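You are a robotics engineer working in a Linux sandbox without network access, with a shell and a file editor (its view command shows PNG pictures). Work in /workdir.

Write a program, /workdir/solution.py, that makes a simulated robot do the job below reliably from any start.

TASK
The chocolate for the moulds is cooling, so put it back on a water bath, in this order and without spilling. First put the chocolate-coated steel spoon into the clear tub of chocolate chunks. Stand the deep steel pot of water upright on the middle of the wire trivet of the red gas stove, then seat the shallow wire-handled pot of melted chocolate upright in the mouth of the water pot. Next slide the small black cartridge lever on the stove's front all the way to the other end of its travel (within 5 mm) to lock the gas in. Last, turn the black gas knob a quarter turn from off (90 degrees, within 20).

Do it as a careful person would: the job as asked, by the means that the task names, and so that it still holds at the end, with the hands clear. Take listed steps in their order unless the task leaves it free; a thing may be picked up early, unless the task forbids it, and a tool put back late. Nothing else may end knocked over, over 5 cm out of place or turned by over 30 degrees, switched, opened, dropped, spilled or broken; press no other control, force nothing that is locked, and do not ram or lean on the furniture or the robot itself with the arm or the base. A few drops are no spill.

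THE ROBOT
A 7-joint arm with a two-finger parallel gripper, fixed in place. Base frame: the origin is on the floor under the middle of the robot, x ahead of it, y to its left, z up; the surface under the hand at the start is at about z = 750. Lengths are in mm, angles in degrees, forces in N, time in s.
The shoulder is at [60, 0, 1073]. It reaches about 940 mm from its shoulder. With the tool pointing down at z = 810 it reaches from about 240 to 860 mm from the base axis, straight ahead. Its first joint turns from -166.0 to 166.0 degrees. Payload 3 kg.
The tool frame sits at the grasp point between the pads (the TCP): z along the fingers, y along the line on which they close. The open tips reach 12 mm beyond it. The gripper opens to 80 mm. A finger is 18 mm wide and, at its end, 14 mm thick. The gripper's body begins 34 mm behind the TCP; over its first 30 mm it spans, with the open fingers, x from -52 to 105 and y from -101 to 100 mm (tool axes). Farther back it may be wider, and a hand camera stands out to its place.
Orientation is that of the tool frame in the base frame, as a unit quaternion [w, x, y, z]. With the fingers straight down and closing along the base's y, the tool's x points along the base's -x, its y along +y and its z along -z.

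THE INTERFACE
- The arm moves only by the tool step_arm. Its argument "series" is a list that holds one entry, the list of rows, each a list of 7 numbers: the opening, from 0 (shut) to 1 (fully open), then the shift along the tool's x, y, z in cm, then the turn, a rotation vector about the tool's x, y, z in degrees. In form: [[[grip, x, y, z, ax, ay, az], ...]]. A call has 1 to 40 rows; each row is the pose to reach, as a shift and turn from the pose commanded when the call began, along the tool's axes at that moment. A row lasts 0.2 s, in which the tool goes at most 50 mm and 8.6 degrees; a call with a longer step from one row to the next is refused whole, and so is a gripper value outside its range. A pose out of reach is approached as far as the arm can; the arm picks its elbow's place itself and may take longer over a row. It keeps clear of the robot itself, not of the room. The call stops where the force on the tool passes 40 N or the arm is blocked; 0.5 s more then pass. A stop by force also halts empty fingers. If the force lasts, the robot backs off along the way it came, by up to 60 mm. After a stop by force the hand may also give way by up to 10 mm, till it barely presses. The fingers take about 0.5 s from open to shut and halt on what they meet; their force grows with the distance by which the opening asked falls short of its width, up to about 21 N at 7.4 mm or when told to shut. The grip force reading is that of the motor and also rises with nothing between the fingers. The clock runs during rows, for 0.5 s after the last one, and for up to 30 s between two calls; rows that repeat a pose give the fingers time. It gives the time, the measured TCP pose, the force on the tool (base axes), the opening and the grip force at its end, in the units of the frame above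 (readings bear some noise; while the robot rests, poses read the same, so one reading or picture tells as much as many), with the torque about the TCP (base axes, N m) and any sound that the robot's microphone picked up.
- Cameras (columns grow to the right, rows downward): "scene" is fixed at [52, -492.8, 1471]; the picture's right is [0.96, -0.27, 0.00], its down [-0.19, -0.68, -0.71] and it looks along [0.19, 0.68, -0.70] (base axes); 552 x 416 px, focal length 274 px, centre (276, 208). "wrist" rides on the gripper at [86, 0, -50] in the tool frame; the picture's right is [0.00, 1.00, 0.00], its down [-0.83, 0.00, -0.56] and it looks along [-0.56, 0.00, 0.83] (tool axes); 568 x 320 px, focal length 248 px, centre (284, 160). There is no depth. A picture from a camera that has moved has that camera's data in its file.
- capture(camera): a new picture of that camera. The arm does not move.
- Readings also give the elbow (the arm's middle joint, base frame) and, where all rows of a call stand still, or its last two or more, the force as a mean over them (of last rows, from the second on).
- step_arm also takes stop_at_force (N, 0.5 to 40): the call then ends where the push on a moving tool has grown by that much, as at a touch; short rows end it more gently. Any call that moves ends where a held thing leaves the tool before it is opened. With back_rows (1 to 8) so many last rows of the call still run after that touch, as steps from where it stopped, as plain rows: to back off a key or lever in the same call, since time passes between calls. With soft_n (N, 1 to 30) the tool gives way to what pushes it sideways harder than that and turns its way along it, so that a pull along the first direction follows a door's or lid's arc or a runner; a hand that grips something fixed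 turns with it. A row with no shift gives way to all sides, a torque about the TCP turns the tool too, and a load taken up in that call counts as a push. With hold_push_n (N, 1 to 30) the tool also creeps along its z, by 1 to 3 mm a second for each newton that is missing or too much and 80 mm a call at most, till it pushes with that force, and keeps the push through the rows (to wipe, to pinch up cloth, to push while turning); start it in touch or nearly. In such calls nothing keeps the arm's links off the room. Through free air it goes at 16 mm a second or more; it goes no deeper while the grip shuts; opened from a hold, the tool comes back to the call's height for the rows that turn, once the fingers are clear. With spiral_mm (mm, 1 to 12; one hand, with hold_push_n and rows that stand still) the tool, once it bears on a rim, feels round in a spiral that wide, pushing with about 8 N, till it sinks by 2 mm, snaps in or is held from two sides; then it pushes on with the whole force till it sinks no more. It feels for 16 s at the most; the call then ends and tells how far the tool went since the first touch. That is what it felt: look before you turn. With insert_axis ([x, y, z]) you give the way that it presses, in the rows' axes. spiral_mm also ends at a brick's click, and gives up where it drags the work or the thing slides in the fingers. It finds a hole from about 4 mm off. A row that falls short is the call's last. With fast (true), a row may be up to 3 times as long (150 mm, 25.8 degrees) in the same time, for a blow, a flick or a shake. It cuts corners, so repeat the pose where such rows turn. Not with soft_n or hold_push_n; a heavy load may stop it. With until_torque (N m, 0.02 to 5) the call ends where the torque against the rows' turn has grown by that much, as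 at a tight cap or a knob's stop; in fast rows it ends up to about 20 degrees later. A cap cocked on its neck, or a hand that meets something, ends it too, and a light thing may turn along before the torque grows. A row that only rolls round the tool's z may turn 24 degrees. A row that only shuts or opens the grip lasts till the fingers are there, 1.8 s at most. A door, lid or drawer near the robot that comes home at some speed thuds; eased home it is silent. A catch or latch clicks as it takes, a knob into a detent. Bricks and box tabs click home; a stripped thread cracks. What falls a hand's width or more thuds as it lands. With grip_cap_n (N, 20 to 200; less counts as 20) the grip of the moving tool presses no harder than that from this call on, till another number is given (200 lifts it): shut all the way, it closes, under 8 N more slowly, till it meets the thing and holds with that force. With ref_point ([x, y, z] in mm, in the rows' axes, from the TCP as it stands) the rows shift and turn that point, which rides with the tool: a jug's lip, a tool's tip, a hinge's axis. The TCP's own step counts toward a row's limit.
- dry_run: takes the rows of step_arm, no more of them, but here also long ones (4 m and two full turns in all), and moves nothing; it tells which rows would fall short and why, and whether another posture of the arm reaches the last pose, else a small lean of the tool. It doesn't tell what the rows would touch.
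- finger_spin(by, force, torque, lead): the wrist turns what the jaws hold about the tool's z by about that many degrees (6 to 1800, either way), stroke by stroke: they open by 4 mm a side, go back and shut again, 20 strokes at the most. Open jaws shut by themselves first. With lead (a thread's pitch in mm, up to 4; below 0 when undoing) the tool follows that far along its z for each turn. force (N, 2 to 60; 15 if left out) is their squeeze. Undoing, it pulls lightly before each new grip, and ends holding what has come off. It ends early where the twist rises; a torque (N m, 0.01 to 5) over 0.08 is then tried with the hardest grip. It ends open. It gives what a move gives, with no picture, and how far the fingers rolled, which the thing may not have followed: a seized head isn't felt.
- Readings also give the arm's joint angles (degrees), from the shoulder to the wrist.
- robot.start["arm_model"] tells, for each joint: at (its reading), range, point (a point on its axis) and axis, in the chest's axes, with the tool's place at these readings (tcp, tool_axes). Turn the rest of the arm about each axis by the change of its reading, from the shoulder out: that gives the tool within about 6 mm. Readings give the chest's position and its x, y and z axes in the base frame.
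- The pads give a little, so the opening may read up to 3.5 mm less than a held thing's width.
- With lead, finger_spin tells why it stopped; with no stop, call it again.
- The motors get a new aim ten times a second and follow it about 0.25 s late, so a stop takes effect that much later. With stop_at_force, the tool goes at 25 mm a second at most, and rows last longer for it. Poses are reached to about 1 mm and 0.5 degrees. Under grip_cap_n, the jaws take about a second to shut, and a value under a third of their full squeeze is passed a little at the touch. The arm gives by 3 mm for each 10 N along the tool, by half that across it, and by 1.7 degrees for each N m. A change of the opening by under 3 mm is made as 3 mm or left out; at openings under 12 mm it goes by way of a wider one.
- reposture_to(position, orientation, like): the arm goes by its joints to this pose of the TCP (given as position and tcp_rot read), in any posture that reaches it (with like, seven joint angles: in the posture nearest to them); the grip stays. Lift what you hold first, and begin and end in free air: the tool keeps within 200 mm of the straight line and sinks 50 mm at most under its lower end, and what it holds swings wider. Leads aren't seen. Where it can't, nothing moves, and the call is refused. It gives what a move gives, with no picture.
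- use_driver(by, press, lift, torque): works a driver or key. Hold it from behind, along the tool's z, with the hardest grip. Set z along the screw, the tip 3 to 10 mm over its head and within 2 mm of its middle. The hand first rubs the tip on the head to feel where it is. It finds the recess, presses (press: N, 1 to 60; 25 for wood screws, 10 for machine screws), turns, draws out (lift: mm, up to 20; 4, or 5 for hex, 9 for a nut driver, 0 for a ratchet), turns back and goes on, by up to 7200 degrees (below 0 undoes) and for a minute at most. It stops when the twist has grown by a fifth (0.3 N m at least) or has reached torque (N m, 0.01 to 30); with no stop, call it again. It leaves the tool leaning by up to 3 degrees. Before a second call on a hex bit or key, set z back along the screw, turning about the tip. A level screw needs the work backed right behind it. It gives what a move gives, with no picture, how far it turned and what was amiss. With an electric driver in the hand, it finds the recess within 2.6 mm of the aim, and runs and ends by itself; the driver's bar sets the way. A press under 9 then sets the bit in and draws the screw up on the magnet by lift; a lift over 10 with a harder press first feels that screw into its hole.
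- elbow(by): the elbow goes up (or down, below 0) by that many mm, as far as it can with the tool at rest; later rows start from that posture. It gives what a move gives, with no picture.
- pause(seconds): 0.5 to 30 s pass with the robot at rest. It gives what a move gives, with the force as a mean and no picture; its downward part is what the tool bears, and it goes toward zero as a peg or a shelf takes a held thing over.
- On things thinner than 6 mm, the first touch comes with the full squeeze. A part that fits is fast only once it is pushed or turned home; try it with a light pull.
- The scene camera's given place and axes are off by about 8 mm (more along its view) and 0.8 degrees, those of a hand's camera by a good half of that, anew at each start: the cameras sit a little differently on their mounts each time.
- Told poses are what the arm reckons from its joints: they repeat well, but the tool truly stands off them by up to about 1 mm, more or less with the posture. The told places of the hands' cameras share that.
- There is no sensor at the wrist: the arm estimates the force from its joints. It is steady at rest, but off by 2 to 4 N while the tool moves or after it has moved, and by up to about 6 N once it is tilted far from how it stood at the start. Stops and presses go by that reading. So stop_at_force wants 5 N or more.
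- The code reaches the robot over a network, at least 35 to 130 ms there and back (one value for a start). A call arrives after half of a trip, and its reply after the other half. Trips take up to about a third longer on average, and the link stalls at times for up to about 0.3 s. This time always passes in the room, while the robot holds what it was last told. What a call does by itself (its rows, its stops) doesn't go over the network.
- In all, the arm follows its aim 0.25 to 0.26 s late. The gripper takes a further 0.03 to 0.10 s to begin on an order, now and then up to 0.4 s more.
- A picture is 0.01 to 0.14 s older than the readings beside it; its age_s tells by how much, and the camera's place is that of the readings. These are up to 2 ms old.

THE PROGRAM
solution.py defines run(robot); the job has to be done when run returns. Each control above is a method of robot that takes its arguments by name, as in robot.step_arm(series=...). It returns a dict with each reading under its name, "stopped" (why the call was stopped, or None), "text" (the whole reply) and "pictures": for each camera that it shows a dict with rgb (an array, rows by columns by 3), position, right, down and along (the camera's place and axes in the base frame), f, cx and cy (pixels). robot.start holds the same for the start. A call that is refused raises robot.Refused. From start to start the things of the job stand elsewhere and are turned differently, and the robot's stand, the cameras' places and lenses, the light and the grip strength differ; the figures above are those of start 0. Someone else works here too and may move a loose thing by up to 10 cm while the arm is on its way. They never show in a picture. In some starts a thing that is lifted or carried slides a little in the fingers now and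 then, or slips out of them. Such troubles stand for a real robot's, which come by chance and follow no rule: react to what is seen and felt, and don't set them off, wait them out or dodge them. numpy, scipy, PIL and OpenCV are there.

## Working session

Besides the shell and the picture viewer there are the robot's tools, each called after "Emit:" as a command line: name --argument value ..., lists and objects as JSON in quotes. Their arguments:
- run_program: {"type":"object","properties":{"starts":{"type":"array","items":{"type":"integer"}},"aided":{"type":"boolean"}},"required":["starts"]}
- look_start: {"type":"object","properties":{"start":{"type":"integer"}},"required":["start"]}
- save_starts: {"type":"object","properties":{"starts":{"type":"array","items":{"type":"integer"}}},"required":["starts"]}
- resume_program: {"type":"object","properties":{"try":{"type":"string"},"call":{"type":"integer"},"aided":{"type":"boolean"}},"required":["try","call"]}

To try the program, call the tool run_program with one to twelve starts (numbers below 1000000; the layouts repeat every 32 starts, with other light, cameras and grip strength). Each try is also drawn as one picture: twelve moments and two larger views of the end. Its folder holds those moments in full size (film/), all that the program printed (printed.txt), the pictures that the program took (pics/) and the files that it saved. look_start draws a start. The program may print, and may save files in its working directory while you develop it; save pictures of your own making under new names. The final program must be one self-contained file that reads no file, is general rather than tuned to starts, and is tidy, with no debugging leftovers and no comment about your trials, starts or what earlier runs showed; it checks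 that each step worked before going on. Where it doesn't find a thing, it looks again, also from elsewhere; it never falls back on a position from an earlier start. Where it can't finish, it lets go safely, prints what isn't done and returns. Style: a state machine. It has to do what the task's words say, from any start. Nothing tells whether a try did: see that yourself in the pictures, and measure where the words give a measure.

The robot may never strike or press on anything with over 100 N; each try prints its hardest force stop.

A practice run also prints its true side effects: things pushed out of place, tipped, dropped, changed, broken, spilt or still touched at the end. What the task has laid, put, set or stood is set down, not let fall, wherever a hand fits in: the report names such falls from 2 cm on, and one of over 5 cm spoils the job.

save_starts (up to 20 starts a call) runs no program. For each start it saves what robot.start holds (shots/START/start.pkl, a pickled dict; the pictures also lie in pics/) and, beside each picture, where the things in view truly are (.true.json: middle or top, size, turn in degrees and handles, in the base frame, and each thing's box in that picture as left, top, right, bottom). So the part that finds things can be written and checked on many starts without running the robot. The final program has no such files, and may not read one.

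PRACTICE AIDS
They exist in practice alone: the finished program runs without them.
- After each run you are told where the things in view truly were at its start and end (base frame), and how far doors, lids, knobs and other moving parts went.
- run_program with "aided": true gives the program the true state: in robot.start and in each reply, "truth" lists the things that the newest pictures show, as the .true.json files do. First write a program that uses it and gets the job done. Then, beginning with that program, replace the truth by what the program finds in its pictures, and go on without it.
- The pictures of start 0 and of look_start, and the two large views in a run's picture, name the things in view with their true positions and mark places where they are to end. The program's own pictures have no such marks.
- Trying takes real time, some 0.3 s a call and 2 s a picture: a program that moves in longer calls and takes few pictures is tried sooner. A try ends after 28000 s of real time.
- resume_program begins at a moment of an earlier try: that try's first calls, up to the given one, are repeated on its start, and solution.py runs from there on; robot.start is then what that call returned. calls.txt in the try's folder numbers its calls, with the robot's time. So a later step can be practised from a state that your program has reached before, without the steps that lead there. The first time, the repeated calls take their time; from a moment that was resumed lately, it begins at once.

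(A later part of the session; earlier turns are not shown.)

```bash
cd /workdir && cat src/d_job.py
```

```text
# ------------------------------------------------------------------ grasps

Grasp = namedtuple("Grasp", "shape position rotation opening widths level")

EMPTY = 0.3  # shut fingers that read less than this hold nothing
ON_TRIVET = TRIVET.height + 96  # the height of the water pot's rim when it stands there
SEATED = ON_TRIVET + 10  # and that of the melting pot's rim in it
WALL = 30  # how far under the rim the water pot is pinched
BULK = {STOVE: (127, 156), TUB: (95, 69), WATER_POT: (65, 65), MELTING_POT: (65, 65)}  # half sizes
PALM = np.array([(x, y, -34) for x in (-31, 0, 31) for y in range(-99, 100, 9)]
                + [(100, y, -46) for y in (-25, 25)])


def room(position, rotation, seen):
    """The least distance from the hand's body to the bulky things."""
    points, distances = position + PALM @ rotation.T, []
    for shape, half in BULK.items():
        local = (points - seen[shape].place) @ turn(Z, seen[shape].yaw)
        distances.append(np.c_[abs(local[:, :2]) - half, local[:, 2]].max(1).min())
    return min(distances)


def spoon_grasp(spoon, seen):
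    """Pinch the handle near its neck, leaning aside no more than the neighbours demand."""
    grasps = []
    for lean in (0, 14, -14, 28, -28):
        rotation = tool(spoon.yaw, lean, spoon.yaw - 90)
        tip = 12 * -rotation[2, 2] + 27 * abs(rotation[2, 1])  # how far the lower finger hangs
        position = at(spoon.place - 20 * way(spoon.yaw) - 3 * rotation[:, 2], TABLE + 1.2 + tip)
        grasps.append(Grasp(SPOON, position, rotation, 26, (EMPTY, 13), TABLE + 195))
    return max(grasps, key=lambda grasp: min(room(grasp.position, grasp.rotation, seen), 10))


def spoon_release(tub):
    """The pose that lays the spoon aslant on the chunks, with the hand clear of the far side."""
    across = bearing(tub.place) + (tub.yaw - bearing(tub.place)) % 180
    heading = across - 28
    position = tub.place - 3 * way(across - 90) - 19 * way(heading) + 11 * Z
    for extra in range(0, 21, 2):
        rotation = turn(way(bearing(position) - 90), extra) @ tool(heading, 28, heading - 90)
        if stretch(position + 20 * Z, rotation) < REACH:
            break
    return position, rotation


def water_pot_grasp(pot):
    """Pinch the wall deep down, a quarter turn from the handle, on the handier side."""
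    side = min((pot.yaw + 90, pot.yaw - 90),
               key=lambda angle: abs(apart(pot.place + 57.5 * way(angle), SHOULDER) - 520))
    heading = min((side + 90, side - 90), key=lambda angle: abs(wrap(angle - bearing(pot.place))))
    return Grasp(WATER_POT, pot.place + 57.5 * way(side) - WALL * Z, tool(heading), 44, (2.5, 9),
                 ON_TRIVET - WALL + 45)


def melting_pot_grasp(pot):
    """Pinch both wires of the handle close to the rim."""
    rotation = tool(pot.yaw, 36, pot.yaw + 180)
    position = pot.place + 81.5 * way(pot.yaw) + 2 * rotation[:, 2]
    return Grasp(MELTING_POT, position, rotation, 62, (30, 41), SEATED + 76)


# --------------------------------------------------------------------- job

class Job:
    """What is known of the room, and the work of each state."""

    def __init__(self, robot):
        self.arm = Arm(robot)
        self.mount = None
        self.seen = {}  # the last known pose of each shape
        self.grasp = None  # how the thing in the hand was taken
        self.rounds = 0
        self.tub_view = None  # the pose and the view of the last look into the tub

    # ---- looking

    def look(self):
        return View(self.arm.picture(), self.arm.gap, self.mount)

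    def go(self, position, rotation):
        """Travel, gently and at the carrying height if something is held."""
        if self.grasp:
            self.arm.travel(position, rotation, self.grasp.level, 22)
            self.check_grip()
        else:
            self.arm.travel(position, rotation)

    def look_round(self, *shapes):
        """Search the whole table from above, each time from other places."""
        swing, pictures = (0, 12, -12)[self.rounds % 3], []
        self.rounds += 1
        if not self.grasp:
            self.arm.opening = 80
        for angle, radius, lean in ((15, 290, -10), (-35, 290, -10),
                                    (-25, 500, -6), (0, 500, -6), (25, 500, -6)):
            heading = angle + swing
            self.go(at(SHOULDER + radius * way(heading), TABLE + 400), tool(heading, lean))
            pictures.append(self.arm.picture())
        if not self.seen:
            self.mount = Mount(pictures)
        views = [View(picture, self.arm.gap, self.mount) for picture in pictures]
        for shape in shapes:
            self.seen[shape] = match(views, shape, at(600 * X, shape.height), 650, shape.yaws, 2.0)

    def inspect(self, shape, near):
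        """Look for a thing near a place from two sides, and in doubt from a third."""
        views = []
        if not self.grasp:
            self.arm.opening = 80
        for swing in (-22, 22, 0):
            pose = viewpoint(near, 250, bearing(near) + swing, -16)
            self.go(*pose)
            views.append(self.look())
            found = find(views, shape, near, 130) if len(views) > 1 else None
            if found and apart(found.place, near) < 15:
                break
        if found and shape is WATER_POT:
            handle = match(views, STRAP, found.place - 9 * Z, 2, STRAP.yaws, 1.0)
            found = found._replace(yaw=handle.yaw)
        if found and shape is TUB:
            self.tub_view = pose, views[-1]
        if found:
            self.seen[shape] = found
        return found

    def locate(self, shape):
        """Find a thing where it was last seen, or else anywhere on the table."""
        if not self.inspect(shape, self.seen[shape].place):
            self.look_round(shape)
            if not self.inspect(shape, self.seen[shape].place):
                raise Setback(f"the {shape.name} is not to be seen")
        return self.seen[shape]

    def approach(self, shape, hover):
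        """Hover over a thing and make sure from there that it has not been moved."""
        for _ in range(3):
            known = self.seen[shape]
            self.go(*hover(known))
            found = refine([self.look()], shape, known, 45)
            if found.score > 0.7 * shape.enough and apart(found.place, known.place) < 17:
                self.seen[shape] = found
                return found
            self.locate(shape)
        raise Setback(f"the {shape.name} is not where it seemed to be")

    # ---- handling

    def check_grip(self):
        if self.arm.gap < EMPTY:
            raise Setback(f"the {self.grasp.shape.name} has slipped out")

    def take(self, grasp):
        arm, name = self.arm, grasp.shape.name
        arm.opening = grasp.opening
        arm.move(grasp.position + 65 * Z, grasp.rotation, 25)
        self.lower(grasp.position, 8, 9, name)
        if grasp.shape is SPOON:  # it rolls in the pinch, and must not press on what is under it
            arm.grip(SOFT, (0, 4, 10, 16))
        else:
            arm.grip(FIRM)
        if not grasp.widths[0] < arm.gap < grasp.widths[1]:
            raise Setback(f"the fingers missed the {name}")
        self.grasp = grasp

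    def lift(self):
        self.arm.move(self.arm.position + 30 * Z, pace=6)
        self.arm.rise(self.grasp.level, 18)
        self.check_grip()

    def inner_side(self):
        """Which finger is inside the water pot, as a sign along the tool's y."""
        inward = self.seen[WATER_POT].place - self.grasp.position
        return np.sign(inward @ self.grasp.rotation[:, 1])

    def lift_water_pot(self):
        """Lift it under watch: if its wall no longer hides the inner finger, it has slid."""
        arm, grasp = self.arm, self.grasp
        for level in np.arange(grasp.position[2], grasp.level, 10) + 10:
            arm.move(at(grasp.position, level), pace=5)
            self.check_grip()
            if self.mount.shows_finger(arm.picture(), arm.gap, self.inner_side()):
                raise Setback("the water pot is sliding out of the fingers")

    def lower(self, position, force, slack, name):
        """Feel down to the position; a touch more than slack above it is a setback."""
        for _ in range(2):
            touched = self.arm.feel(position, force)
            if self.grasp:
                self.check_grip()
            if self.arm.position[2] < position[2] + slack:
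                return touched
            self.arm.move(self.arm.position + 8 * Z)
        raise Setback(f"something is in the way of the {name}")

    def set_down(self, position, slack):
        """Lower the pot in the hand until it stands, which it should near this TCP position."""
        name = self.grasp.shape.name
        if not self.lower(position - 10 * Z, 6, slack + 10, name):
            raise Setback(f"there is nothing under the {name}")
        self.let_go()

    def let_go(self):
        self.arm.jaws(14 if self.grasp.shape is SPOON else self.grasp.opening)
        self.grasp = None
        self.arm.rise(self.arm.position[2] + 65, 12)

    def recover(self):
        """After a setback: put back what is held, and bring the hand clear."""
        arm, grasp = self.arm, self.grasp
        if grasp:
            arm.jaws(0)
        if grasp and arm.gap > EMPTY:
            if apart(arm.position, grasp.position) > 5:
                arm.rise(grasp.level, 18)
                self.go(grasp.position + 40 * Z, grasp.rotation)
            arm.feel(grasp.position - 5 * Z, 9)
            self.let_go()
        else:
            if grasp:
                below = at(arm.position, grasp.shape.height)
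                self.seen[grasp.shape] = self.seen[grasp.shape]._replace(place=below)
            self.grasp = None
            arm.jaws(min(arm.gap + 20, 80))
            arm.move(tucked(arm.position - 40 * arm.rotation[:, 2], arm.rotation), pace=12)
        arm.unwind()

    # ---- states

    def survey(self):
        self.seen = {}
        self.arm.unwind()
        self.look_round(STOVE, TRIVET, TUB, SPOON, MELTING_POT, WATER_POT)
        if self.mount.quality < 0.15:
            raise Setback("the camera could not be set by the fingers")
        self.locate(STOVE)
        self.locate(TUB)

    def take_spoon(self):
        self.locate(SPOON)
        spoon = self.approach(SPOON, lambda spoon: viewpoint(spoon.place, 205, spoon.yaw, -16))
        grasp = spoon_grasp(spoon, self.seen)
        if room(grasp.position, grasp.rotation, self.seen) < -5:
            raise Setback("there is no room for the hand at the spoon")
        self.take(grasp)
        self.lift()

    def lay_spoon(self):
        def hover(tub):
            position, rotation = spoon_release(tub)
            return tucked(position + 100 * Z + 30 * rotation[:, 0], rotation), rotation

        position, rotation = spoon_release(self.approach(TUB, hover))
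        self.arm.move(position + 40 * Z, rotation, 20)
        self.lower(position - 6 * Z, 5, 21, SPOON.name)
        self.seen[SPOON] = self.seen[SPOON]._replace(place=at(position, SPOON.height))
        self.let_go()

    def check_spoon(self):
        """The spoon is in if it left the hand at the tub, whose inside now looks otherwise."""
        (pose, before), tub = self.tub_view, self.seen[TUB]
        self.arm.opening = 80
        self.go(*pose)
        after = self.look()
        self.tub_view = pose, after
        inside = np.mgrid[-80:81, -55:56, -15:-14].reshape(3, 161, 111).T @ turn(Z, tub.yaw).T
        left_there = apart(self.seen[SPOON].place, tub.place) < 130
        if not left_there or change(before, after, tub.place + inside) < 0.04:
            raise Setback("the spoon is not in the tub")

    def take_water_pot(self):
        if self.seen[WATER_POT].place[2] < TRIVET.height:
            self.locate(TRIVET)
        self.locate(WATER_POT)
        pot = self.approach(WATER_POT, lambda pot: viewpoint(pot.place, 170, bearing(pot.place), 0))
        self.take(water_pot_grasp(pot))
        self.lift_water_pot()

    def stand_water_pot(self):
        """Set it down with the hand on its near side; the lean makes up for the grip's give."""
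        middle = self.seen[TRIVET].place
        away = bearing(middle)
        position = at(middle - 57.5 * way(away), ON_TRIVET - WALL)
        self.go(at(position, self.grasp.level), tool(away - 90 * self.inner_side(), 4, away))
        self.set_down(position, WALL + 8)

    def check_water_pot(self):
        middle = at(self.seen[TRIVET].place, ON_TRIVET)
        pot = self.inspect(WATER_POT, middle)
        if not pot or apart(pot.place, middle) > 12:
            raise Setback("the water pot is not on the middle of the trivet")

    def take_melting_pot(self):
        def hover(pot):
            grasp = melting_pot_grasp(pot)
            return grasp.position + 100 * Z, grasp.rotation

        self.locate(MELTING_POT)
        self.take(melting_pot_grasp(self.approach(MELTING_POT, hover)))
        self.lift()

    def seat_melting_pot(self):
        """Seat it with its handle away from the controls, after a look at how it hangs."""
        seat = Found(at(self.seen[WATER_POT].place, SEATED), self.seen[STOVE].yaw + 151, 0)
        usual = melting_pot_grasp(seat)
        self.go(at(usual.position, usual.level), usual.rotation)
        view, expected = self.look(), self.arm.position + seat.place - usual.position
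        rim = max((match([view], HELD_RIM, expected - sag * Z, 16, [seat.yaw], 1.0)
                   for sag in range(-8, 21, 2)), key=lambda found: found.score)
        if rim.score < HELD_RIM.enough:
            raise Setback("the melting pot hangs askew in the fingers")
        position = at(self.arm.position + seat.place - rim.place, usual.position[2])
        self.arm.move(at(position, usual.level), usual.rotation, 10)
        self.set_down(position, 18)

    def spot_melting_pot(self):
        if not self.inspect(MELTING_POT, at(self.seen[WATER_POT].place, SEATED)):
            raise Setback("the melting pot is not on the water pot")

    def check_melting_pot(self):
        if apart(self.seen[MELTING_POT].place, self.seen[WATER_POT].place) > 10:
            raise Setback("the melting pot does not sit in the mouth of the water pot")

    def face_panel(self):
        """Look at the stove's front, and note where the knob's axis meets it."""
        for _ in range(2):
            stove = self.seen[STOVE]
            back, right = way(stove.yaw), way(stove.yaw - 90)
            guess = at(stove.place - 135.5 * back + 79 * right, PANEL.height)
            self.arm.opening = 80
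            self.go(guess - 70 * back + 28 * right + 58 * Z, tool(stove.yaw, 35))
            view = self.look()
            found = match([view], PANEL, guess, 12, PANEL.yaws, PANEL.cell, (right, Z))
            if found.score >= PANEL.enough:
                return Panel(view, at(found.place, PANEL.height), back, right)
            self.arm.rise(CLEAR)
            self.locate(STOVE)
        raise Setback("the control panel is not to be seen")

    def lock_cartridge(self):
        """Press the lever down with the shut fingers."""
        arm, panel = self.arm, self.face_panel()
        if panel.locked():
            return
        arm.jaws(0)
        arm.move(panel.point(56, 52, 20), pace=15)
        arm.feel(panel.point(56, 9, 20), 14, 4)
        arm.feel(panel.point(56, 2, 20), 8, 1)
        arm.move(panel.point(56, 50, 24), pace=15)
        if not self.face_panel().locked():
            raise Setback("the lever is not at the end of its travel")

    def turn_knob(self):
        """Sweep the knob's ridge round with the right finger, then pinch it upright."""
        arm, panel, opening = self.arm, self.face_panel(), 56
        if not panel.locked():
            raise Setback("the lever has not stayed down")
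        if abs(panel.knob_angle() - 90) < 10:
            return
        sweep = (13 + 4.5j) * np.exp(-1j * np.radians(np.arange(0, 81, 8))) - opening / 2 + 15j
        stroke = [panel.point(tip.real, tip.imag, 27) for tip in (*(sweep[0] + [10j, 5j]), *sweep)]
        arm.opening = opening
        arm.move(stroke[0] + 10 * Z, pace=15)
        if arm.send([(point, arm.rotation) for point in stroke], stop_at_force=15):
            raise Setback("the knob does not turn")
        arm.move(panel.point(0, 2, 27), pace=5)
        arm.grip(SOFT)
        arm.jaws(40)
        arm.move(panel.point(0, 40, 60), pace=15)
        if abs(self.face_panel().knob_angle() - 90) > 12:
            raise Setback("the knob is not at a quarter turn")

    def withdraw(self):
        self.arm.move(self.arm.position - 100 * way(self.seen[STOVE].yaw) + 150 * Z)


# ----------------------------------------------------------- state machine

GOALS = ("the spoon in the tub", "the water pot on the trivet", "the melting pot in the water pot",
         "the cartridge locked", "the gas knob turned", "the hand drawn back")
State = namedtuple("State", "done on_success on_setback")  # done: how many goals are reached
STATES = {
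    Job.survey: State(0, Job.take_spoon, Job.survey),
    Job.take_spoon: State(0, Job.lay_spoon, Job.take_spoon),
    Job.lay_spoon: State(0, Job.check_spoon, Job.check_spoon),
    Job.check_spoon: State(0, Job.take_water_pot, Job.take_spoon),
    Job.take_water_pot: State(1, Job.stand_water_pot, Job.take_water_pot),
    Job.stand_water_pot: State(1, Job.check_water_pot, Job.check_water_pot),
    Job.check_water_pot: State(1, Job.take_melting_pot, Job.take_water_pot),
    Job.take_melting_pot: State(2, Job.seat_melting_pot, Job.take_melting_pot),
    Job.seat_melting_pot: State(2, Job.spot_melting_pot, Job.spot_melting_pot),
    Job.spot_melting_pot: State(2, Job.check_melting_pot, Job.check_water_pot),
    Job.check_melting_pot: State(2, Job.lock_cartridge, Job.take_melting_pot),
    Job.lock_cartridge: State(3, Job.turn_knob, Job.lock_cartridge),
    Job.turn_knob: State(4, Job.withdraw, Job.lock_cartridge),
    Job.withdraw: State(5, None, None),
}
MOST_VISITS = 5


def run(robot):
    job, state, visits = Job(robot), Job.survey, Counter()
    while state and visits[state] < MOST_VISITS:
        visits[state] += 1
        try:
            state(job)
            state = STATES[state].on_success
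        except Setback as setback:
            print(f"{state.__name__}: {setback}")
            if not recovered(job):
                break
            state = STATES[state].on_setback
    print(f"Not done: {', '.join(GOALS[STATES[state].done:])}." if state else "Done.")


def recovered(job):
    for _ in range(3):
        try:
            job.recover()
            return True
        except Setback as setback:
            print(f"recover: {setback}")
    return False
```

```bash
cd /workdir && cat dev/e14.py tmp/par.py tools/mould2.py dev/wrap.py mk.sh; cat dev/e15.py
```

```text
def run(robot):
    job=Job(_Robot(robot)); _J[0]=job; _ST[0]='lay'; arm=job.arm
    arm.unwind()
    tr=np.array(_T['dessert spoon']['centre'])
    sp=lambda:((np.array(_T['dessert spoon']['centre'])-at(tr,0)).tolist(),_T['dessert spoon']['yaw'],_T['dessert spoon']['tilt'])
    arm.opening=26; arm.travel(at(tr,900),tool(91,28,1)); arm.picture()
    p=at(tr,766)-2*way(91); rot=tool(91,28,1)
    pos=at(p+ALONG*way(91)-3*rot[:,2]-0.5*X,774.5)
    arm.move(pos+30*Z,rot); t=arm.feel(pos,8)
    arm.opening=PRE; arm.send([(pos,rot),(pos+DIP*rot[:,2],rot)],grip_cap_n=20); s0=sp(); g0=arm.gap; f0=arm.robot.last['contact_force']
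    q=arm.position; R=arm.rotation
    rows=[[o/80,*((h*Z)@R/10).tolist(),0,0,0] for o,h in ROWS]
    r=arm.robot.step_arm(series=[rows]); arm.read(r); arm.opening=0; s1=sp(); gap=arm.gap
    arm.move(pos+170*Z,pace=18); s3=sp()
    print(t,g0,f0,s0,'gap',gap,arm.gap,np.round(s1[0][2]-arm.robot.last['position'][2]*0-r['position'][2],1),s1[2],s3[2])
    arm.move(*viewpoint(at(tr+[-20,80,0],756),260,60,-16)); arm.picture()

N=32
def draw(r,n):
    V=[('static776',-1.7,[(0,0)]*3),('static777',-2.8,[(0,0)]*3),('static778',-4,[(0,0)]*3),('static779',-5.1,[(0,0)]*3),
       ('sat5',3.5,[(11,2),(0,5),(0,5),(0,5),(0,5)]),('go4',3.5,[(11,4),(0,12),(0,20),(0,26)]),('go0',3.5,[(0,8),(0,16),(0,24)]),('go0slow',3.5,[(0,4),(0,8),(0,12),(0,16)])]
    return V[n%8]
import sys,glob,pickle; import numpy as np, cv2
ims=[]
for d in sum((sorted(glob.glob('runs/'+a+'_*')) for a in sys.argv[1:]),[]):
    f=sorted(glob.glob(d+'/v_*.pkl'))[-1]; v=pickle.load(open(f,'rb')); p=v['pic']; T=v['T']
    k=np.array(T['gas knob']['centre']); mx,my=k[0]-80,k[1]+332
    g=np.mgrid[-75:75,-130:130].transpose(1,2,0)*1.
    pts=np.dstack([mx-g[...,0],my-g[...,1],np.full(g.shape[:2],756.)])
    c=(pts-p['position'])@np.array([p['right'],p['down'],p['along']]).T
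    px=(c[...,:2]/c[...,2:]*p['f']+[p['cx'],p['cy']]).astype(np.float32)
    im=cv2.remap(np.ascontiguousarray(p['rgb'][:,:,::-1]),px[...,0],px[...,1],cv2.INTER_LINEAR); cv2.putText(im,d[5:8]+' '+d[-4:],(2,12),0,.45,(0,255,255)); ims.append(im)
while len(ims)%4: ims.append(ims[0]*0)
cv2.imwrite('tmp/m.png',np.vstack([np.hstack(ims[i:i+4]) for i in range(0,len(ims),4)]))


# ======================= development wrapper =======================
import pickle, time, builtins
def _log(*a):
    with open('log.txt','a') as f: builtins.print(' '.join(map(str,a)).replace('.0,',',').replace('.0]',']').replace(', ',','),file=f)
_T={}; _N=[0]; _J=[None]; _ST=['']
_KEY={'spoon':'dessert spoon','tub':'chocolate chunk tub','water pot':'steel water pot','melting pot':'melting pot'}
class _Robot:
    def __init__(s,r): s.r=r; s.start=r.start; s.Refused=r.Refused; s.note(r.start); s.last=r.start
    def note(s,r):
        for t in r.get('truth') or []:
            n=t['name']; o=_T.get(n); g=_J[0] and _J[0].grasp
            if o and n in _KEY.values() and not(g and _KEY[g.shape.name]==n) and np.linalg.norm(np.subtract(t['centre'],o['centre']))>12 and _ST[0][:3] not in('lay','sta','sea'):
                _log('MOVED',n,o['centre'],o['yaw'],'->',t['centre'],t['yaw'])
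            _T[n]=t
    def step_arm(s,series,**kw):
        r=s.r.step_arm(series=series,**kw); s.note(r); s.last=r; g=_J[0].grasp; o=g and _T.get(_KEY[g.shape.name])
        _log('  step',len(series[0]),kw.get('stop_at_force',''),'t',r['clock'],r['position'],'f',r['contact_force'],'gap',r['finger_gap'],r['gripper_force'],'knob',_T.get('gas knob',{}).get('now'),'q',[round(x) for x in r['joint angles']],(r['stopped'] or '')[:70],o and (o['centre'],o['yaw'],o['tilt']) or '')
        return r
    def reposture_to(s,**kw):
        r=s.r.reposture_to(**kw); s.note(r); _log('  repo t',r['clock'],r['position'],[round(x) for x in r['joint angles']],r['stopped'] or ''); return r
    def capture(s,camera):
        r=s.r.capture(camera=camera); s.note(r); _N[0]+=1; a=_J[0].arm
        pickle.dump(dict(pic=r['pictures']['wrist'],T=dict(_T),p=a.position,R=a.rotation,gap=a.gap),open(f'v_{_N[0]:02d}_{_ST[0]}.pkl','wb'))
        _log('  pic',_N[0]); return r
_room=room
def _spy(name):
    f=globals()[name]
    def g(*a,**k):
        r=f(*a,**k)
        if name=='match':
            if (a[5]!=2.0 or a[1] is SPOON or a[3]>200) and (a[1] is not HELD_RIM or r.score>.55): _log('    match',a[1].name,len(a[0]),'reach',a[3],r.place.round(1).tolist(),r.yaw,'%.2f'%r.score)
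        else: _log('   ',name,np.round(r,3))
        return r
    globals()[name]=g
for _n in('match','change','room'): _spy(_n)
_sf=Mount.shows_finger
def _sf2(s,picture,gap,side):
    _log('    finger %.2f'%s.contrast(brightness(picture["rgb"], 1), s.shift, gap, [side])[0]); return _sf(s,picture,gap,side)
Mount.shows_finger=_sf2
def _wrap_state(f):
    def g(job):
        _J[0]=job; _ST[0]=f.__name__; _log('==',f.__name__)
        try: return f(job)
        except Setback as e: _log('SETBACK',e); raise
    g.__name__=f.__name__; return g
_W={f:_wrap_state(f) for f in STATES}; _W[None]=None
STATES={_W[f]:State(s.done,_W[s.on_success],_W[s.on_setback]) for f,s in STATES.items()}
Job.survey=_W[Job.survey]
_run=run
def run(robot):
    _run(_Robot(robot))
#!/bin/bash
cat "$@" > /workdir/solution.py

def run(robot):
    job=Job(_Robot(robot)); _J[0]=job; _ST[0]='lay'; arm=job.arm
    arm.unwind()
    tr=np.array(_T['dessert spoon']['centre']); rng=np.random.default_rng(int(abs(robot.start['position'][0])*10))
    sp=lambda:(np.array(_T['dessert spoon']['centre']),_T['dessert spoon']['yaw'],_T['dessert spoon']['tilt'])
    arm.opening=26; arm.travel(at(tr,900),tool(91,28,1)); job.mount=None; arm.picture()
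    out=open('trials.txt','w')
    for n in range(N):
      try:
        p,yaw,t0=sp(); yaw+=180; d0=(p-tr)[:2]
        if apart(p,tr)>14 or abs(yaw-91)>25 or t0>40: print('lost',n,sp()); break
        p=at(p,766)-2*way(yaw)
        name,dip,rows=draw(rng,n)
        rot=tool(yaw,28,yaw-90); pos=at(p-20*way(yaw)-3*rot[:,2]+rng.uniform(-1.5,.5)*X,774.5)
        arm.opening=26
        arm.move(pos+25*Z,rot); t=arm.feel(pos,8)
        arm.opening=11; arm.send([(pos,rot),(pos+dip*rot[:,2],rot)],grip_cap_n=20); f0=arm.robot.last['contact_force'][2]; z0=arm.position[2]
        R=arm.rotation
        r=arm.robot.step_arm(series=[[[o/80,*((h*Z)@R/10).tolist(),0,0,0] for o,h in rows]]); arm.read(r); arm.opening=0; gap=arm.gap
        arm.move(pos+30*Z,pace=6); arm.move(pos+45*Z,pace=20);  arm.move(pos+30*Z,pace=20); s2=sp()
        print(name,0,'|',*d0.astype(int),t0,round(yaw),int(t),f0,z0,'|',gap,arm.gap,round(s2[0][2]-arm.position[2]),s2[2],file=out,flush=True)
        if arm.gap<.5: arm.jaws(26); continue
        rot=turn(Z,88-(s2[1]+180))@rot; arm.move(arm.position,rot)
        c=sp()[0]; back=arm.position+at(tr,772)-c-1*X
        arm.move(back+10*Z,rot,pace=10); arm.feel(back,6); arm.jaws(22); arm.move(arm.position-15*rot[:,2],pace=12); arm.jaws(26)
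      except Setback as e: print(n,e); arm.jaws(26); arm.move(arm.position-25*rot[:,2],pace=12)
```

```bash
cd /workdir && cat > tmp/par.py <<'EOF'

ALONG=-20; PRE=11; DIP=3.5; ROWS=[(11,2),(0,5),(0,5),(0,5),(0,5)]
EOF
./mk.sh src/*.py dev/wrap.py tmp/par.py dev/e14.py; ls runs | tail -30; cat runs/043_start4202/trials.txt | tail -12
```

```text
036_start4000
036_start4101
036_start4202
036_start4303
036_start4404
036_start4606
037_start4000
037_start4101
037_start4404
038_start4000
038_start4101
038_start4202
039_start5717
040_start4000
040_start4202
041_start4000
041_start4202
041_start4404
041_start5515
041_start5717
041_start6323
042_start4202
042_start4404
042_start5010
042_start5313
042_start5414
042_start5717
043_start4101
043_start4202
043_start4303
static779 0 | -3 1 1 96 0 0.8 778.8 | 0.0 0.0 -41 8
sat5 0 | 3 0 8 102 0 2.3 771.2 | 1.7 1.7 -6 62
go4 0 | -1 0 1 97 0 1.9 771.4 | 0.0 0.0 -41 8
go0 0 | 3 0 8 100 0 2.1 771.2 | 0.0 0.0 -41 8
static776 0 | 6 0 8 104 0 1.8 775.8 | 1.7 1.7 -9 62
static777 0 | -3 1 1 94 0 1.0 776.2 | 2.0 2.0 -8 62
static778 0 | -2 0 3 94 0 2.3 777.4 | 1.4 1.4 -10 62
static779 0 | -3 1 3 96 0 2.0 778.4 | 1.4 1.4 -12 60
sat5 0 | -4 2 3 93 0 1.1 771.8 | 2.0 2.0 -6 62
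go4 0 | -2 0 1 95 0 1.1 771.3 | 1.4 1.4 -12 62
go0 0 | -2 1 5 94 0 0.0 770.6 | 1.7 1.7 -5 63
go0slow 0 | -2 1 2 95 0 1.2 770.9 | 1.7 1.7 -4 62
```

Emit:
run_program --starts '[4000,4101,4202,4303,4404,4606,5010,5717]' --aided true

```text
start 4000: the program ran to its end; ended at 21 s after 11 calls; force stops 0; side effects: spoon is still touched; picture: runs/044_start4000/film.png
truly, at the start (base frame, mm): dessert spoon middle [628.0, 99.0, 764.0], turned -89.0 degrees; chocolate chunk tub middle [844.0, 346.0, 794.0], turned -84.0 degrees; steel water pot middle [349.0, -246.0, 797.0], turned 167.0 degrees; stove trivet top [806.0, 1.0, 865.0], turned -90.0 degrees; melting pot middle [588.0, 393.0, 784.0], turned -100.0 degrees; water bath top [353.0, -228.0, 790.0], turned -171.0 degrees; cartridge lever middle [669.0, -163.0, 818.0], slid to 0.0 (shut 0.0, open 34.0); gas knob middle [669.0, -107.0, 798.0], turned to 0.0 degrees (shut 0.0, open 170.0); filled mould middle [589.0, 225.0, 753.0], turned 2.0 degrees
truly, at the end (base frame, mm): dessert spoon middle [606.0, 189.0, 922.0], turned -113.0 degrees; chocolate chunk tub middle [844.0, 346.0, 794.0], turned -84.0 degrees; steel water pot middle [349.0, -246.0, 797.0], turned 167.0 degrees; stove trivet top [806.0, 1.0, 865.0], turned -90.0 degrees; melting pot middle [588.0, 393.0, 784.0], turned -100.0 degrees; water bath top [353.0, -228.0, 790.0], turned -171.0 degrees; gas knob middle [669.0, -107.0, 798.0], turned to 0.0 degrees (shut 0.0, open 170.0); filled mould middle [589.0, 225.0, 753.0], turned 2.0 degrees; filled mould middle [727.0, 334.0, 753.0], turned 4.0 degrees; wire trivet middle [812.0, 9.0, 853.0], turned -90.0 degrees; chocolate slab middle [814.0, 352.0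, 816.0], turned -85.0 degrees; portable gas stove middle [810.0, -27.0, 806.0], turned -91.0 degrees; chopping board middle [608.0, -75.0, 754.0], turned -93.0 degrees; chocolate slab middle [820.0, 344.0, 791.0], turned -85.0 degrees; long chocolate shard middle [864.0, 327.0, 822.0], turned -82.0 degrees; chocolate slab middle [848.0, 309.0, 766.0], turned -84.0 degrees
truly, parts that move: cartridge lever slides from 0 (shut) to 34 (open) mm: 0 at the start, 0 to 0 on the way, 0 at the end; gas knob turns from 0 (shut) to 170 (open) degrees: 0 at the start, 0 to 0 on the way, 0 at the end; cartridge cover turns from 0 (shut) to 100 (open) degrees: -0 at the start, -0 to -0 on the way, -0 at the end
False 12.0 [1.1, 0.3, 0.2] ([1.0, 0.0, 764.0], -88.0, 4) gap 1.8 1.8 -6.3 62 62

start 4101: the program ran to its end; ended at 21 s after 11 calls; force stops 0; side effects: spoon is still touched; picture: runs/044_start4101/film.png
truly, at the start (base frame, mm): dessert spoon middle [628.0, 99.0, 764.0], turned -89.0 degrees; chocolate chunk tub middle [844.0, 345.0, 794.0], turned -85.0 degrees; steel water pot middle [333.0, -244.0, 797.0], turned 149.0 degrees; stove trivet top [806.0, 1.0, 865.0], turned -90.0 degrees; melting pot middle [589.0, 392.0, 784.0], turned -100.0 degrees; water bath top [343.0, -228.0, 790.0], turned 171.0 degrees; cartridge lever middle [669.0, -163.0, 818.0], slid to 0.0 (shut 0.0, open 34.0); gas knob middle [669.0, -107.0, 798.0], turned to 0.0 degrees (shut 0.0, open 170.0)
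truly, at the end (base frame, mm): dessert spoon middle [606.0, 189.0, 921.0], turned -112.0 degrees; chocolate chunk tub middle [844.0, 345.0, 794.0], turned -85.0 degrees; steel water pot middle [333.0, -244.0, 797.0], turned 149.0 degrees; stove trivet top [806.0, 1.0, 865.0], turned -90.0 degrees; melting pot middle [589.0, 392.0, 784.0], turned -100.0 degrees; water bath top [343.0, -228.0, 790.0], turned 171.0 degrees; cartridge lever middle [669.0, -163.0, 818.0], slid to 0.0 (shut 0.0, open 34.0); gas knob middle [669.0, -107.0, 798.0], turned to 0.0 degrees (shut 0.0, open 170.0); filled mould middle [589.0, 225.0, 753.0], turned 2.0 degrees; filled mould middle [727.0, 334.0, 753.0], turned 4.0 degrees; wire trivet middle [812.0, 9.0, 853.0], turned -90.0 degrees; chocolate slab middle [814.0, 351.0, 816.0], turned -85.0 degrees; portable gas stove middle [810.0, -28.0, 806.0], turned -91.0 degrees; chopping board middle [608.0, -75.0, 754.0], turned -93.0 degrees; chocolate slab middle [820.0, 344.0, 791.0], turned -85.0 degrees; long chocolate shard middle [864.0, 327.0, 822.0], turned -82.0 degrees
truly, parts that move: cartridge lever slides from 0 (shut) to 34 (open) mm: 0 at the start, 0 to 0 on the way, 0 at the end; gas knob turns from 0 (shut) to 170 (open) degrees: 0 at the start, 0 to 0 on the way, 0 at the end; cartridge cover turns from 0 (shut) to 100 (open) degrees: -0 at the start, -0 to -0 on the way, -0 at the end
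False 11.0 [0.8, -1.6, 0.2] ([1.0, 0.0, 764.0], -88.0, 3) gap 1.9 1.9 -8.0 62 62

start 4202: the program ran to its end; ended at 23 s after 11 calls; force stops 0; side effects: spoon is still touched; picture: runs/044_start4202/film.png
truly, at the start (base frame, mm): dessert spoon middle [678.0, -151.0, 764.0], turned -89.0 degrees; chocolate chunk tub middle [894.0, 95.0, 794.0], turned -85.0 degrees; steel water pot middle [303.0, -172.0, 797.0], turned -4.0 degrees; stove trivet top [856.0, -249.0, 865.0], turned -90.0 degrees; melting pot middle [639.0, 142.0, 784.0], turned -100.0 degrees; gas knob middle [719.0, -357.0, 798.0], turned to 0.0 degrees (shut 0.0, open 170.0)
truly, at the end (base frame, mm): dessert spoon middle [656.0, -62.0, 921.0], turned -112.0 degrees; chocolate chunk tub middle [894.0, 95.0, 794.0], turned -85.0 degrees; steel water pot middle [303.0, -172.0, 797.0], turned -4.0 degrees; melting pot middle [639.0, 142.0, 784.0], turned -100.0 degrees; gas knob middle [719.0, -357.0, 798.0], turned to 0.0 degrees (shut 0.0, open 170.0); filled mould middle [639.0, -25.0, 753.0], turned 2.0 degrees; filled mould middle [777.0, 84.0, 753.0], turned 4.0 degrees; wire trivet middle [862.0, -241.0, 853.0], turned -90.0 degrees; chocolate slab middle [864.0, 101.0, 816.0], turned -85.0 degrees; portable gas stove middle [860.0, -278.0, 806.0], turned -91.0 degrees; chopping board middle [658.0, -325.0, 754.0], turned -93.0 degrees; chocolate slab middle [870.0, 94.0, 791.0], turned -85.0 degrees; long chocolate shard middle [914.0, 77.0, 822.0], turned -82.0 degrees; chocolate slab middle [898.0, 58.0, 766.0], turned -85.0 degrees; chocolate wedge middle [885.0, 145.0, 815.0], turned -85.0 degrees; chocolate slab middle [889.0, 129.0, 766.0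], turned -85.0 degrees
truly, parts that move: gas knob turns from 0 (shut) to 170 (open) degrees: 0 at the start, 0 to 0 on the way, 0 at the end; cartridge cover turns from 0 (shut) to 100 (open) degrees: -0 at the start, -0 to -0 on the way, -0 at the end
False 11.6 [0.3, -0.4, 1.4] ([1.0, 0.0, 764.0], -88.0, 4) gap 1.7 1.7 -6.7 62 62

start 4303: the program ran to its end; ended at 23 s after 11 calls; force stops 0; side effects: spoon is still touched; picture: runs/044_start4303/film.png
truly, at the start (base frame, mm): dessert spoon middle [678.0, 49.0, 764.0], turned -89.0 degrees; chocolate chunk tub middle [894.0, 296.0, 794.0], turned -84.0 degrees; steel water pot middle [344.0, -136.0, 797.0], turned 85.0 degrees; stove trivet top [856.0, -49.0, 865.0], turned -90.0 degrees; melting pot middle [638.0, 343.0, 784.0], turned -100.0 degrees; water bath top [363.0, -138.0, 790.0], turned 107.0 degrees; cartridge lever middle [719.0, -213.0, 818.0], slid to 0.0 (shut 0.0, open 34.0); gas knob middle [719.0, -157.0, 798.0], turned to 0.0 degrees (shut 0.0, open 170.0)
truly, at the end (base frame, mm): dessert spoon middle [656.0, 138.0, 921.0], turned -112.0 degrees; chocolate chunk tub middle [894.0, 296.0, 794.0], turned -84.0 degrees; steel water pot middle [344.0, -136.0, 797.0], turned 85.0 degrees; melting pot middle [638.0, 343.0, 784.0], turned -100.0 degrees; water bath top [363.0, -138.0, 790.0], turned 107.0 degrees; gas knob middle [719.0, -157.0, 798.0], turned to 0.0 degrees (shut 0.0, open 170.0); filled mould middle [639.0, 175.0, 753.0], turned 2.0 degrees; filled mould middle [777.0, 284.0, 753.0], turned 4.0 degrees; wire trivet middle [862.0, -41.0, 853.0], turned -90.0 degrees; chocolate slab middle [864.0, 302.0, 816.0], turned -85.0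 degrees; portable gas stove middle [860.0, -77.0, 806.0], turned -91.0 degrees; chopping board middle [658.0, -125.0, 754.0], turned -93.0 degrees; chocolate slab middle [870.0, 294.0, 791.0], turned -85.0 degrees; long chocolate shard middle [914.0, 277.0, 822.0], turned -82.0 degrees; chocolate slab middle [898.0, 259.0, 766.0], turned -84.0 degrees; chocolate wedge middle [885.0, 345.0, 815.0], turned -85.0 degrees
truly, parts that move: cartridge lever slides from 0 (shut) to 34 (open) mm: 0 at the start, 0 to 0 on the way, 0 at the end; gas knob turns from 0 (shut) to 170 (open) degrees: 0 at the start, 0 to 0 on the way, 0 at the end; cartridge cover turns from 0 (shut) to 100 (open) degrees: -0 at the start, -0 to -0 on the way, -0 at the end
False 11.0 [-0.3, 0.4, -1.1] ([0.0, 0.0, 764.0], -88.0, 2) gap 1.7 1.7 -7.1 62 62

start 4404: the program ran to its end; ended at 22 s after 11 calls; force stops 0; side effects: spoon is still touched; picture: runs/044_start4404/film.png
truly, at the start (base frame, mm): dessert spoon middle [628.0, 99.0, 764.0], turned -89.0 degrees; chocolate chunk tub middle [844.0, 345.0, 794.0], turned -85.0 degrees; steel water pot middle [295.0, -179.0, 797.0], turned 163.0 degrees; stove trivet top [806.0, 1.0, 865.0], turned -90.0 degrees; melting pot middle [589.0, 392.0, 784.0], turned -100.0 degrees; water bath top [300.0, -161.0, 790.0], turned -175.0 degrees; cartridge lever middle [669.0, -163.0, 818.0], slid to 0.0 (shut 0.0, open 34.0); gas knob middle [669.0, -107.0, 798.0], turned to 0.0 degrees (shut 0.0, open 170.0); chopping board middle [608.0, -75.0, 754.0], turned -93.0 degrees; wire trivet middle [812.0, 9.0, 853.0], turned -90.0 degrees; cartridge cover middle [817.0, -160.0, 832.0], turned to -0.0 degrees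 (shut 0.0, open 100.0); portable gas stove middle [810.0, -28.0, 806.0], turned -91.0 degrees; gas cartridge middle [824.0, -150.0, 802.0], turned -91.0 degrees; foil wrapper middle [668.0, -327.0, 751.0], its own corners [[619.0, -319.0, 751.0], [647.0, -372.0, 751.0], [717.0, -335.0, 750.0], [689.0, -282.0, 751.0]], 100% lying open; foil wrapper middle [671.0, -333.0, 751.0], its own corners [[621.0, -337.0, 751.0], [660.0, -382.0, 751.0], [721.0, -330.0, 751.0], [681.0, -284.0, 751.0]], 100% lying open; foil wrapper middle [674.0, -335.0, 751.0], its own corners [[624.0, -333.0, 751.0], [658.0, -382.0, 751.0], [724.0, -338.0, 751.0], [690.0, -288.0, 751.0]], 100% lying open
truly, at the end (base frame, mm): dessert spoon middle [606.0, 188.0, 921.0], turned -112.0 degrees; chocolate chunk tub middle [844.0, 345.0, 794.0], turned -85.0 degrees; steel water pot middle [295.0, -179.0, 797.0], turned 163.0 degrees; stove trivet top [806.0, 1.0, 865.0], turned -90.0 degrees; melting pot middle [589.0, 392.0, 784.0], turned -100.0 degrees; water bath top [300.0, -161.0, 790.0], turned -175.0 degrees; gas knob middle [669.0, -107.0, 798.0], turned to 0.0 degrees (shut 0.0, open 170.0); filled mould middle [589.0, 225.0, 753.0], turned 2.0 degrees; filled mould middle [727.0, 334.0, 753.0], turned 4.0 degrees; wire trivet middle [812.0, 9.0, 853.0], turned -90.0 degrees; chocolate slab middle [814.0, 351.0, 816.0], turned -85.0 degrees; portable gas stove middle [810.0, -28.0, 806.0], turned -91.0 degrees; chopping board middle [608.0, -75.0, 754.0], turned -93.0 degrees; chocolate slab middle [820.0, 344.0, 791.0], turned -85.0 degrees; long chocolate shard middle [864.0, 327.0, 822.0], turned -82.0 degrees; chocolate slab middle [848.0, 308.0, 766.0], turned -85.0 degrees
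truly, parts that move: cartridge lever slides from 0 (shut) to 34 (open) mm: 0 at the start, 0 to 0 on the way, 0 at the end; gas knob turns from 0 (shut) to 170 (open) degrees: 0 at the start, 0 to 0 on the way, 0 at the end; cartridge cover turns from 0 (shut) to 100 (open) degrees: -0 at the start, -0 to -0 on the way, -0 at the end
False 11.1 [1.7, -2.5, -0.8] ([1.0, 0.0, 764.0], -88.0, 5) gap 1.8 1.8 -7.4 63 63

start 4606: the program ran to its end; ended at 23 s after 11 calls; force stops 0; side effects: spoon is still touched; picture: runs/044_start4606/film.png
truly, at the start (base frame, mm): dessert spoon middle [628.0, 99.0, 764.0], turned -89.0 degrees; chocolate chunk tub middle [844.0, 345.0, 794.0], turned -85.0 degrees; steel water pot middle [429.0, 77.0, 797.0], turned -157.0 degrees; stove trivet top [806.0, 1.0, 865.0], turned -90.0 degrees; melting pot middle [589.0, 392.0, 784.0], turned -100.0 degrees; water bath top [422.0, 94.0, 790.0], turned -135.0 degrees; cartridge lever middle [669.0, -163.0, 818.0], slid to 0.0 (shut 0.0, open 34.0); gas knob middle [669.0, -107.0, 798.0], turned to 0.0 degrees (shut 0.0, open 170.0); filled mould middle [589.0, 225.0, 753.0], turned 2.0 degrees
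truly, at the end (base frame, mm): dessert spoon middle [605.0, 188.0, 922.0], turned -113.0 degrees; chocolate chunk tub middle [844.0, 345.0, 794.0], turned -85.0 degrees; steel water pot middle [429.0, 77.0, 797.0], turned -157.0 degrees; stove trivet top [806.0, 1.0, 865.0], turned -90.0 degrees; melting pot middle [589.0, 392.0, 784.0], turned -100.0 degrees; gas knob middle [669.0, -107.0, 798.0], turned to 0.0 degrees (shut 0.0, open 170.0); filled mould middle [589.0, 225.0, 753.0], turned 2.0 degrees; filled mould middle [727.0, 334.0, 753.0], turned 4.0 degrees; wire trivet middle [812.0, 9.0, 853.0], turned -90.0 degrees; chocolate slab middle [814.0, 351.0, 816.0], turned -85.0 degrees; portable gas stove middle [810.0, -28.0, 806.0], turned -91.0 degrees; chopping board middle [608.0, -75.0, 754.0], turned -93.0 degrees; chocolate slab middle [820.0, 344.0, 791.0], turned -85.0 degrees; long chocolate shard middle [864.0, 327.0, 822.0], turned -82.0 degrees; chocolate slab middle [848.0, 308.0, 766.0], turned -85.0 degrees; chocolate slab middle [866.0, 349.0, 791.0], turned -85.0 degrees
truly, parts that move: cartridge lever slides from 0 (shut) to 34 (open) mm: 0 at the start, 0 to 0 on the way, 0 at the end; gas knob turns from 0 (shut) to 170 (open) degrees: 0 at the start, 0 to 0 on the way, 0 at the end; cartridge cover turns from 0 (shut) to 100 (open) degrees: -0 at the start, -0 to -0 on the way, -0 at the end
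False 13.6 [0.1, -0.5, 0.6] ([0.0, 0.0, 764.0], -89.0, 1) gap 1.8 1.8 -6.4 62 62

start 5010: the program ran to its end; ended at 21 s after 11 calls; force stops 0; side effects: spoon is still touched; picture: runs/044_start5010/film.png
truly, at the start (base frame, mm): dessert spoon middle [628.0, 99.0, 764.0], turned -89.0 degrees; chocolate chunk tub middle [844.0, 346.0, 794.0], turned -84.0 degrees; steel water pot middle [352.0, -77.0, 797.0], turned -75.0 degrees; stove trivet top [806.0, 1.0, 865.0], turned -90.0 degrees; melting pot middle [588.0, 393.0, 784.0], turned -100.0 degrees; cartridge lever middle [669.0, -163.0, 818.0], slid to 0.0 (shut 0.0, open 34.0); gas knob middle [669.0, -107.0, 798.0], turned to 0.0 degrees (shut 0.0, open 170.0); wire trivet middle [812.0, 9.0, 853.0], turned -90.0 degrees; chopping board middle [608.0, -75.0, 754.0], turned -93.0 degrees; portable gas stove middle [810.0, -27.0, 806.0], turned -91.0 degrees; cartridge cover middle [817.0, -160.0, 832.0], turned to -0.0 degrees (shut 0.0, open 100.0); filled mould middle [589.0, 225.0, 753.0], turned 2.0 degrees; gas cartridge middle [824.0, -150.0, 802.0], turned -91.0 degrees
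truly, at the end (base frame, mm): dessert spoon middle [606.0, 190.0, 921.0], turned -111.0 degrees; chocolate chunk tub middle [844.0, 346.0, 794.0], turned -84.0 degrees; steel water pot middle [352.0, -77.0, 797.0], turned -75.0 degrees; melting pot middle [588.0, 393.0, 784.0], turned -100.0 degrees; gas knob middle [669.0, -107.0, 798.0], turned to 0.0 degrees (shut 0.0, open 170.0); filled mould middle [589.0, 225.0, 753.0], turned 2.0 degrees; filled mould middle [727.0, 334.0, 753.0], turned 4.0 degrees; wire trivet middle [812.0, 9.0, 853.0], turned -90.0 degrees; pointed chocolate chunk middle [801.0, 357.0, 834.0], turned -85.0 degrees; chocolate slab middle [814.0, 352.0, 816.0], turned -85.0 degrees; portable gas stove middle [810.0, -27.0, 806.0], turned -91.0 degrees; chopping board middle [608.0, -75.0, 754.0], turned -93.0 degrees; chocolate slab middle [820.0, 344.0, 791.0], turned -85.0 degrees; long chocolate shard middle [864.0, 327.0, 822.0], turned -82.0 degrees; chocolate slab middle [848.0, 309.0, 766.0], turned -84.0 degrees; chocolate wedge middle [835.0, 395.0, 815.0], turned -85.0 degrees
truly, parts that move: cartridge lever slides from 0 (shut) to 34 (open) mm: 0 at the start, 0 to 0 on the way, 0 at the end; gas knob turns from 0 (shut) to 170 (open) degrees: 0 at the start, 0 to 0 on the way, 0 at the end; cartridge cover turns from 0 (shut) to 100 (open) degrees: -0 at the start, -0 to -0 on the way, -0 at the end
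False 10.5 [2.2, -1.0, 0.8] ([0.0, 0.0, 764.0], -88.0, 2) gap 1.8 1.8 -6.5 62 62

start 5717: the program ran to its end; ended at 23 s after 11 calls; force stops 0; side effects: spoon is still touched; picture: runs/044_start5717/film.png
truly, at the start (base frame, mm): dessert spoon middle [628.0, 99.0, 764.0], turned -89.0 degrees; chocolate chunk tub middle [844.0, 345.0, 794.0], turned -85.0 degrees; steel water pot middle [362.0, -250.0, 797.0], turned -96.0 degrees; stove trivet top [806.0, 1.0, 865.0], turned -90.0 degrees; melting pot middle [589.0, 392.0, 784.0], turned -100.0 degrees; cartridge lever middle [669.0, -163.0, 818.0], slid to 0.0 (shut 0.0, open 34.0); gas knob middle [669.0, -107.0, 798.0], turned to 0.0 degrees (shut 0.0, open 170.0); chopping board middle [608.0, -75.0, 754.0], turned -93.0 degrees; wire trivet middle [812.0, 9.0, 853.0], turned -90.0 degrees; portable gas stove middle [810.0, -28.0, 806.0], turned -91.0 degrees; cartridge cover middle [817.0, -160.0, 832.0], turned to -0.0 degrees (shut 0.0, open 100.0); filled mould middle [589.0, 225.0, 753.0], turned 2.0 degrees; gas cartridge middle [824.0, -150.0, 802.0], turned -91.0 degrees
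truly, at the end (base frame, mm): dessert spoon middle [606.0, 189.0, 921.0], turned -112.0 degrees; chocolate chunk tub middle [844.0, 345.0, 794.0], turned -85.0 degrees; steel water pot middle [362.0, -250.0, 797.0], turned -96.0 degrees; stove trivet top [806.0, 1.0, 865.0], turned -90.0 degrees; melting pot middle [589.0, 392.0, 784.0], turned -100.0 degrees; gas knob middle [669.0, -107.0, 798.0], turned to 0.0 degrees (shut 0.0, open 170.0); filled mould middle [589.0, 225.0, 753.0], turned 2.0 degrees; filled mould middle [727.0, 334.0, 753.0], turned 4.0 degrees; wire trivet middle [812.0, 9.0, 853.0], turned -90.0 degrees; pointed chocolate chunk middle [801.0, 357.0, 834.0], turned -85.0 degrees; chocolate slab middle [814.0, 351.0, 816.0], turned -85.0 degrees; portable gas stove middle [810.0, -28.0, 806.0], turned -91.0 degrees; chopping board middle [608.0, -75.0, 754.0], turned -93.0 degrees; chocolate slab middle [820.0, 344.0, 791.0], turned -85.0 degrees; long chocolate shard middle [864.0, 327.0, 822.0], turned -82.0 degrees; chocolate slab middle [848.0, 308.0, 766.0], turned -85.0 degrees
truly, parts that move: cartridge lever slides from 0 (shut) to 34 (open) mm: 0 at the start, 0 to 0 on the way, 0 at the end; gas knob turns from 0 (shut) to 170 (open) degrees: 0 at the start, 0 to 0 on the way, 0 at the end; cartridge cover turns from 0 (shut) to 100 (open) degrees: -0 at the start, -0 to -0 on the way, -0 at the end
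False 11.3 [0.2, 1.2, 0.8] ([0.0, 0.0, 764.0], -89.0, 1) gap 1.9 1.9 -7.3 63 63
```

```bash
cd /workdir && python3 tools/mould2.py 044
```

```text
(no output)
```

View /workdir/tmp/m.png

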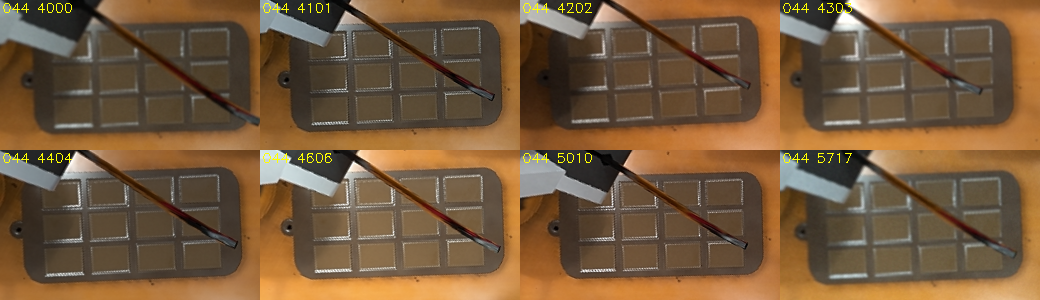

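```bash
cd /workdir && python3 tools/mould2.py 036 038 042
```

```text
(no output)
```

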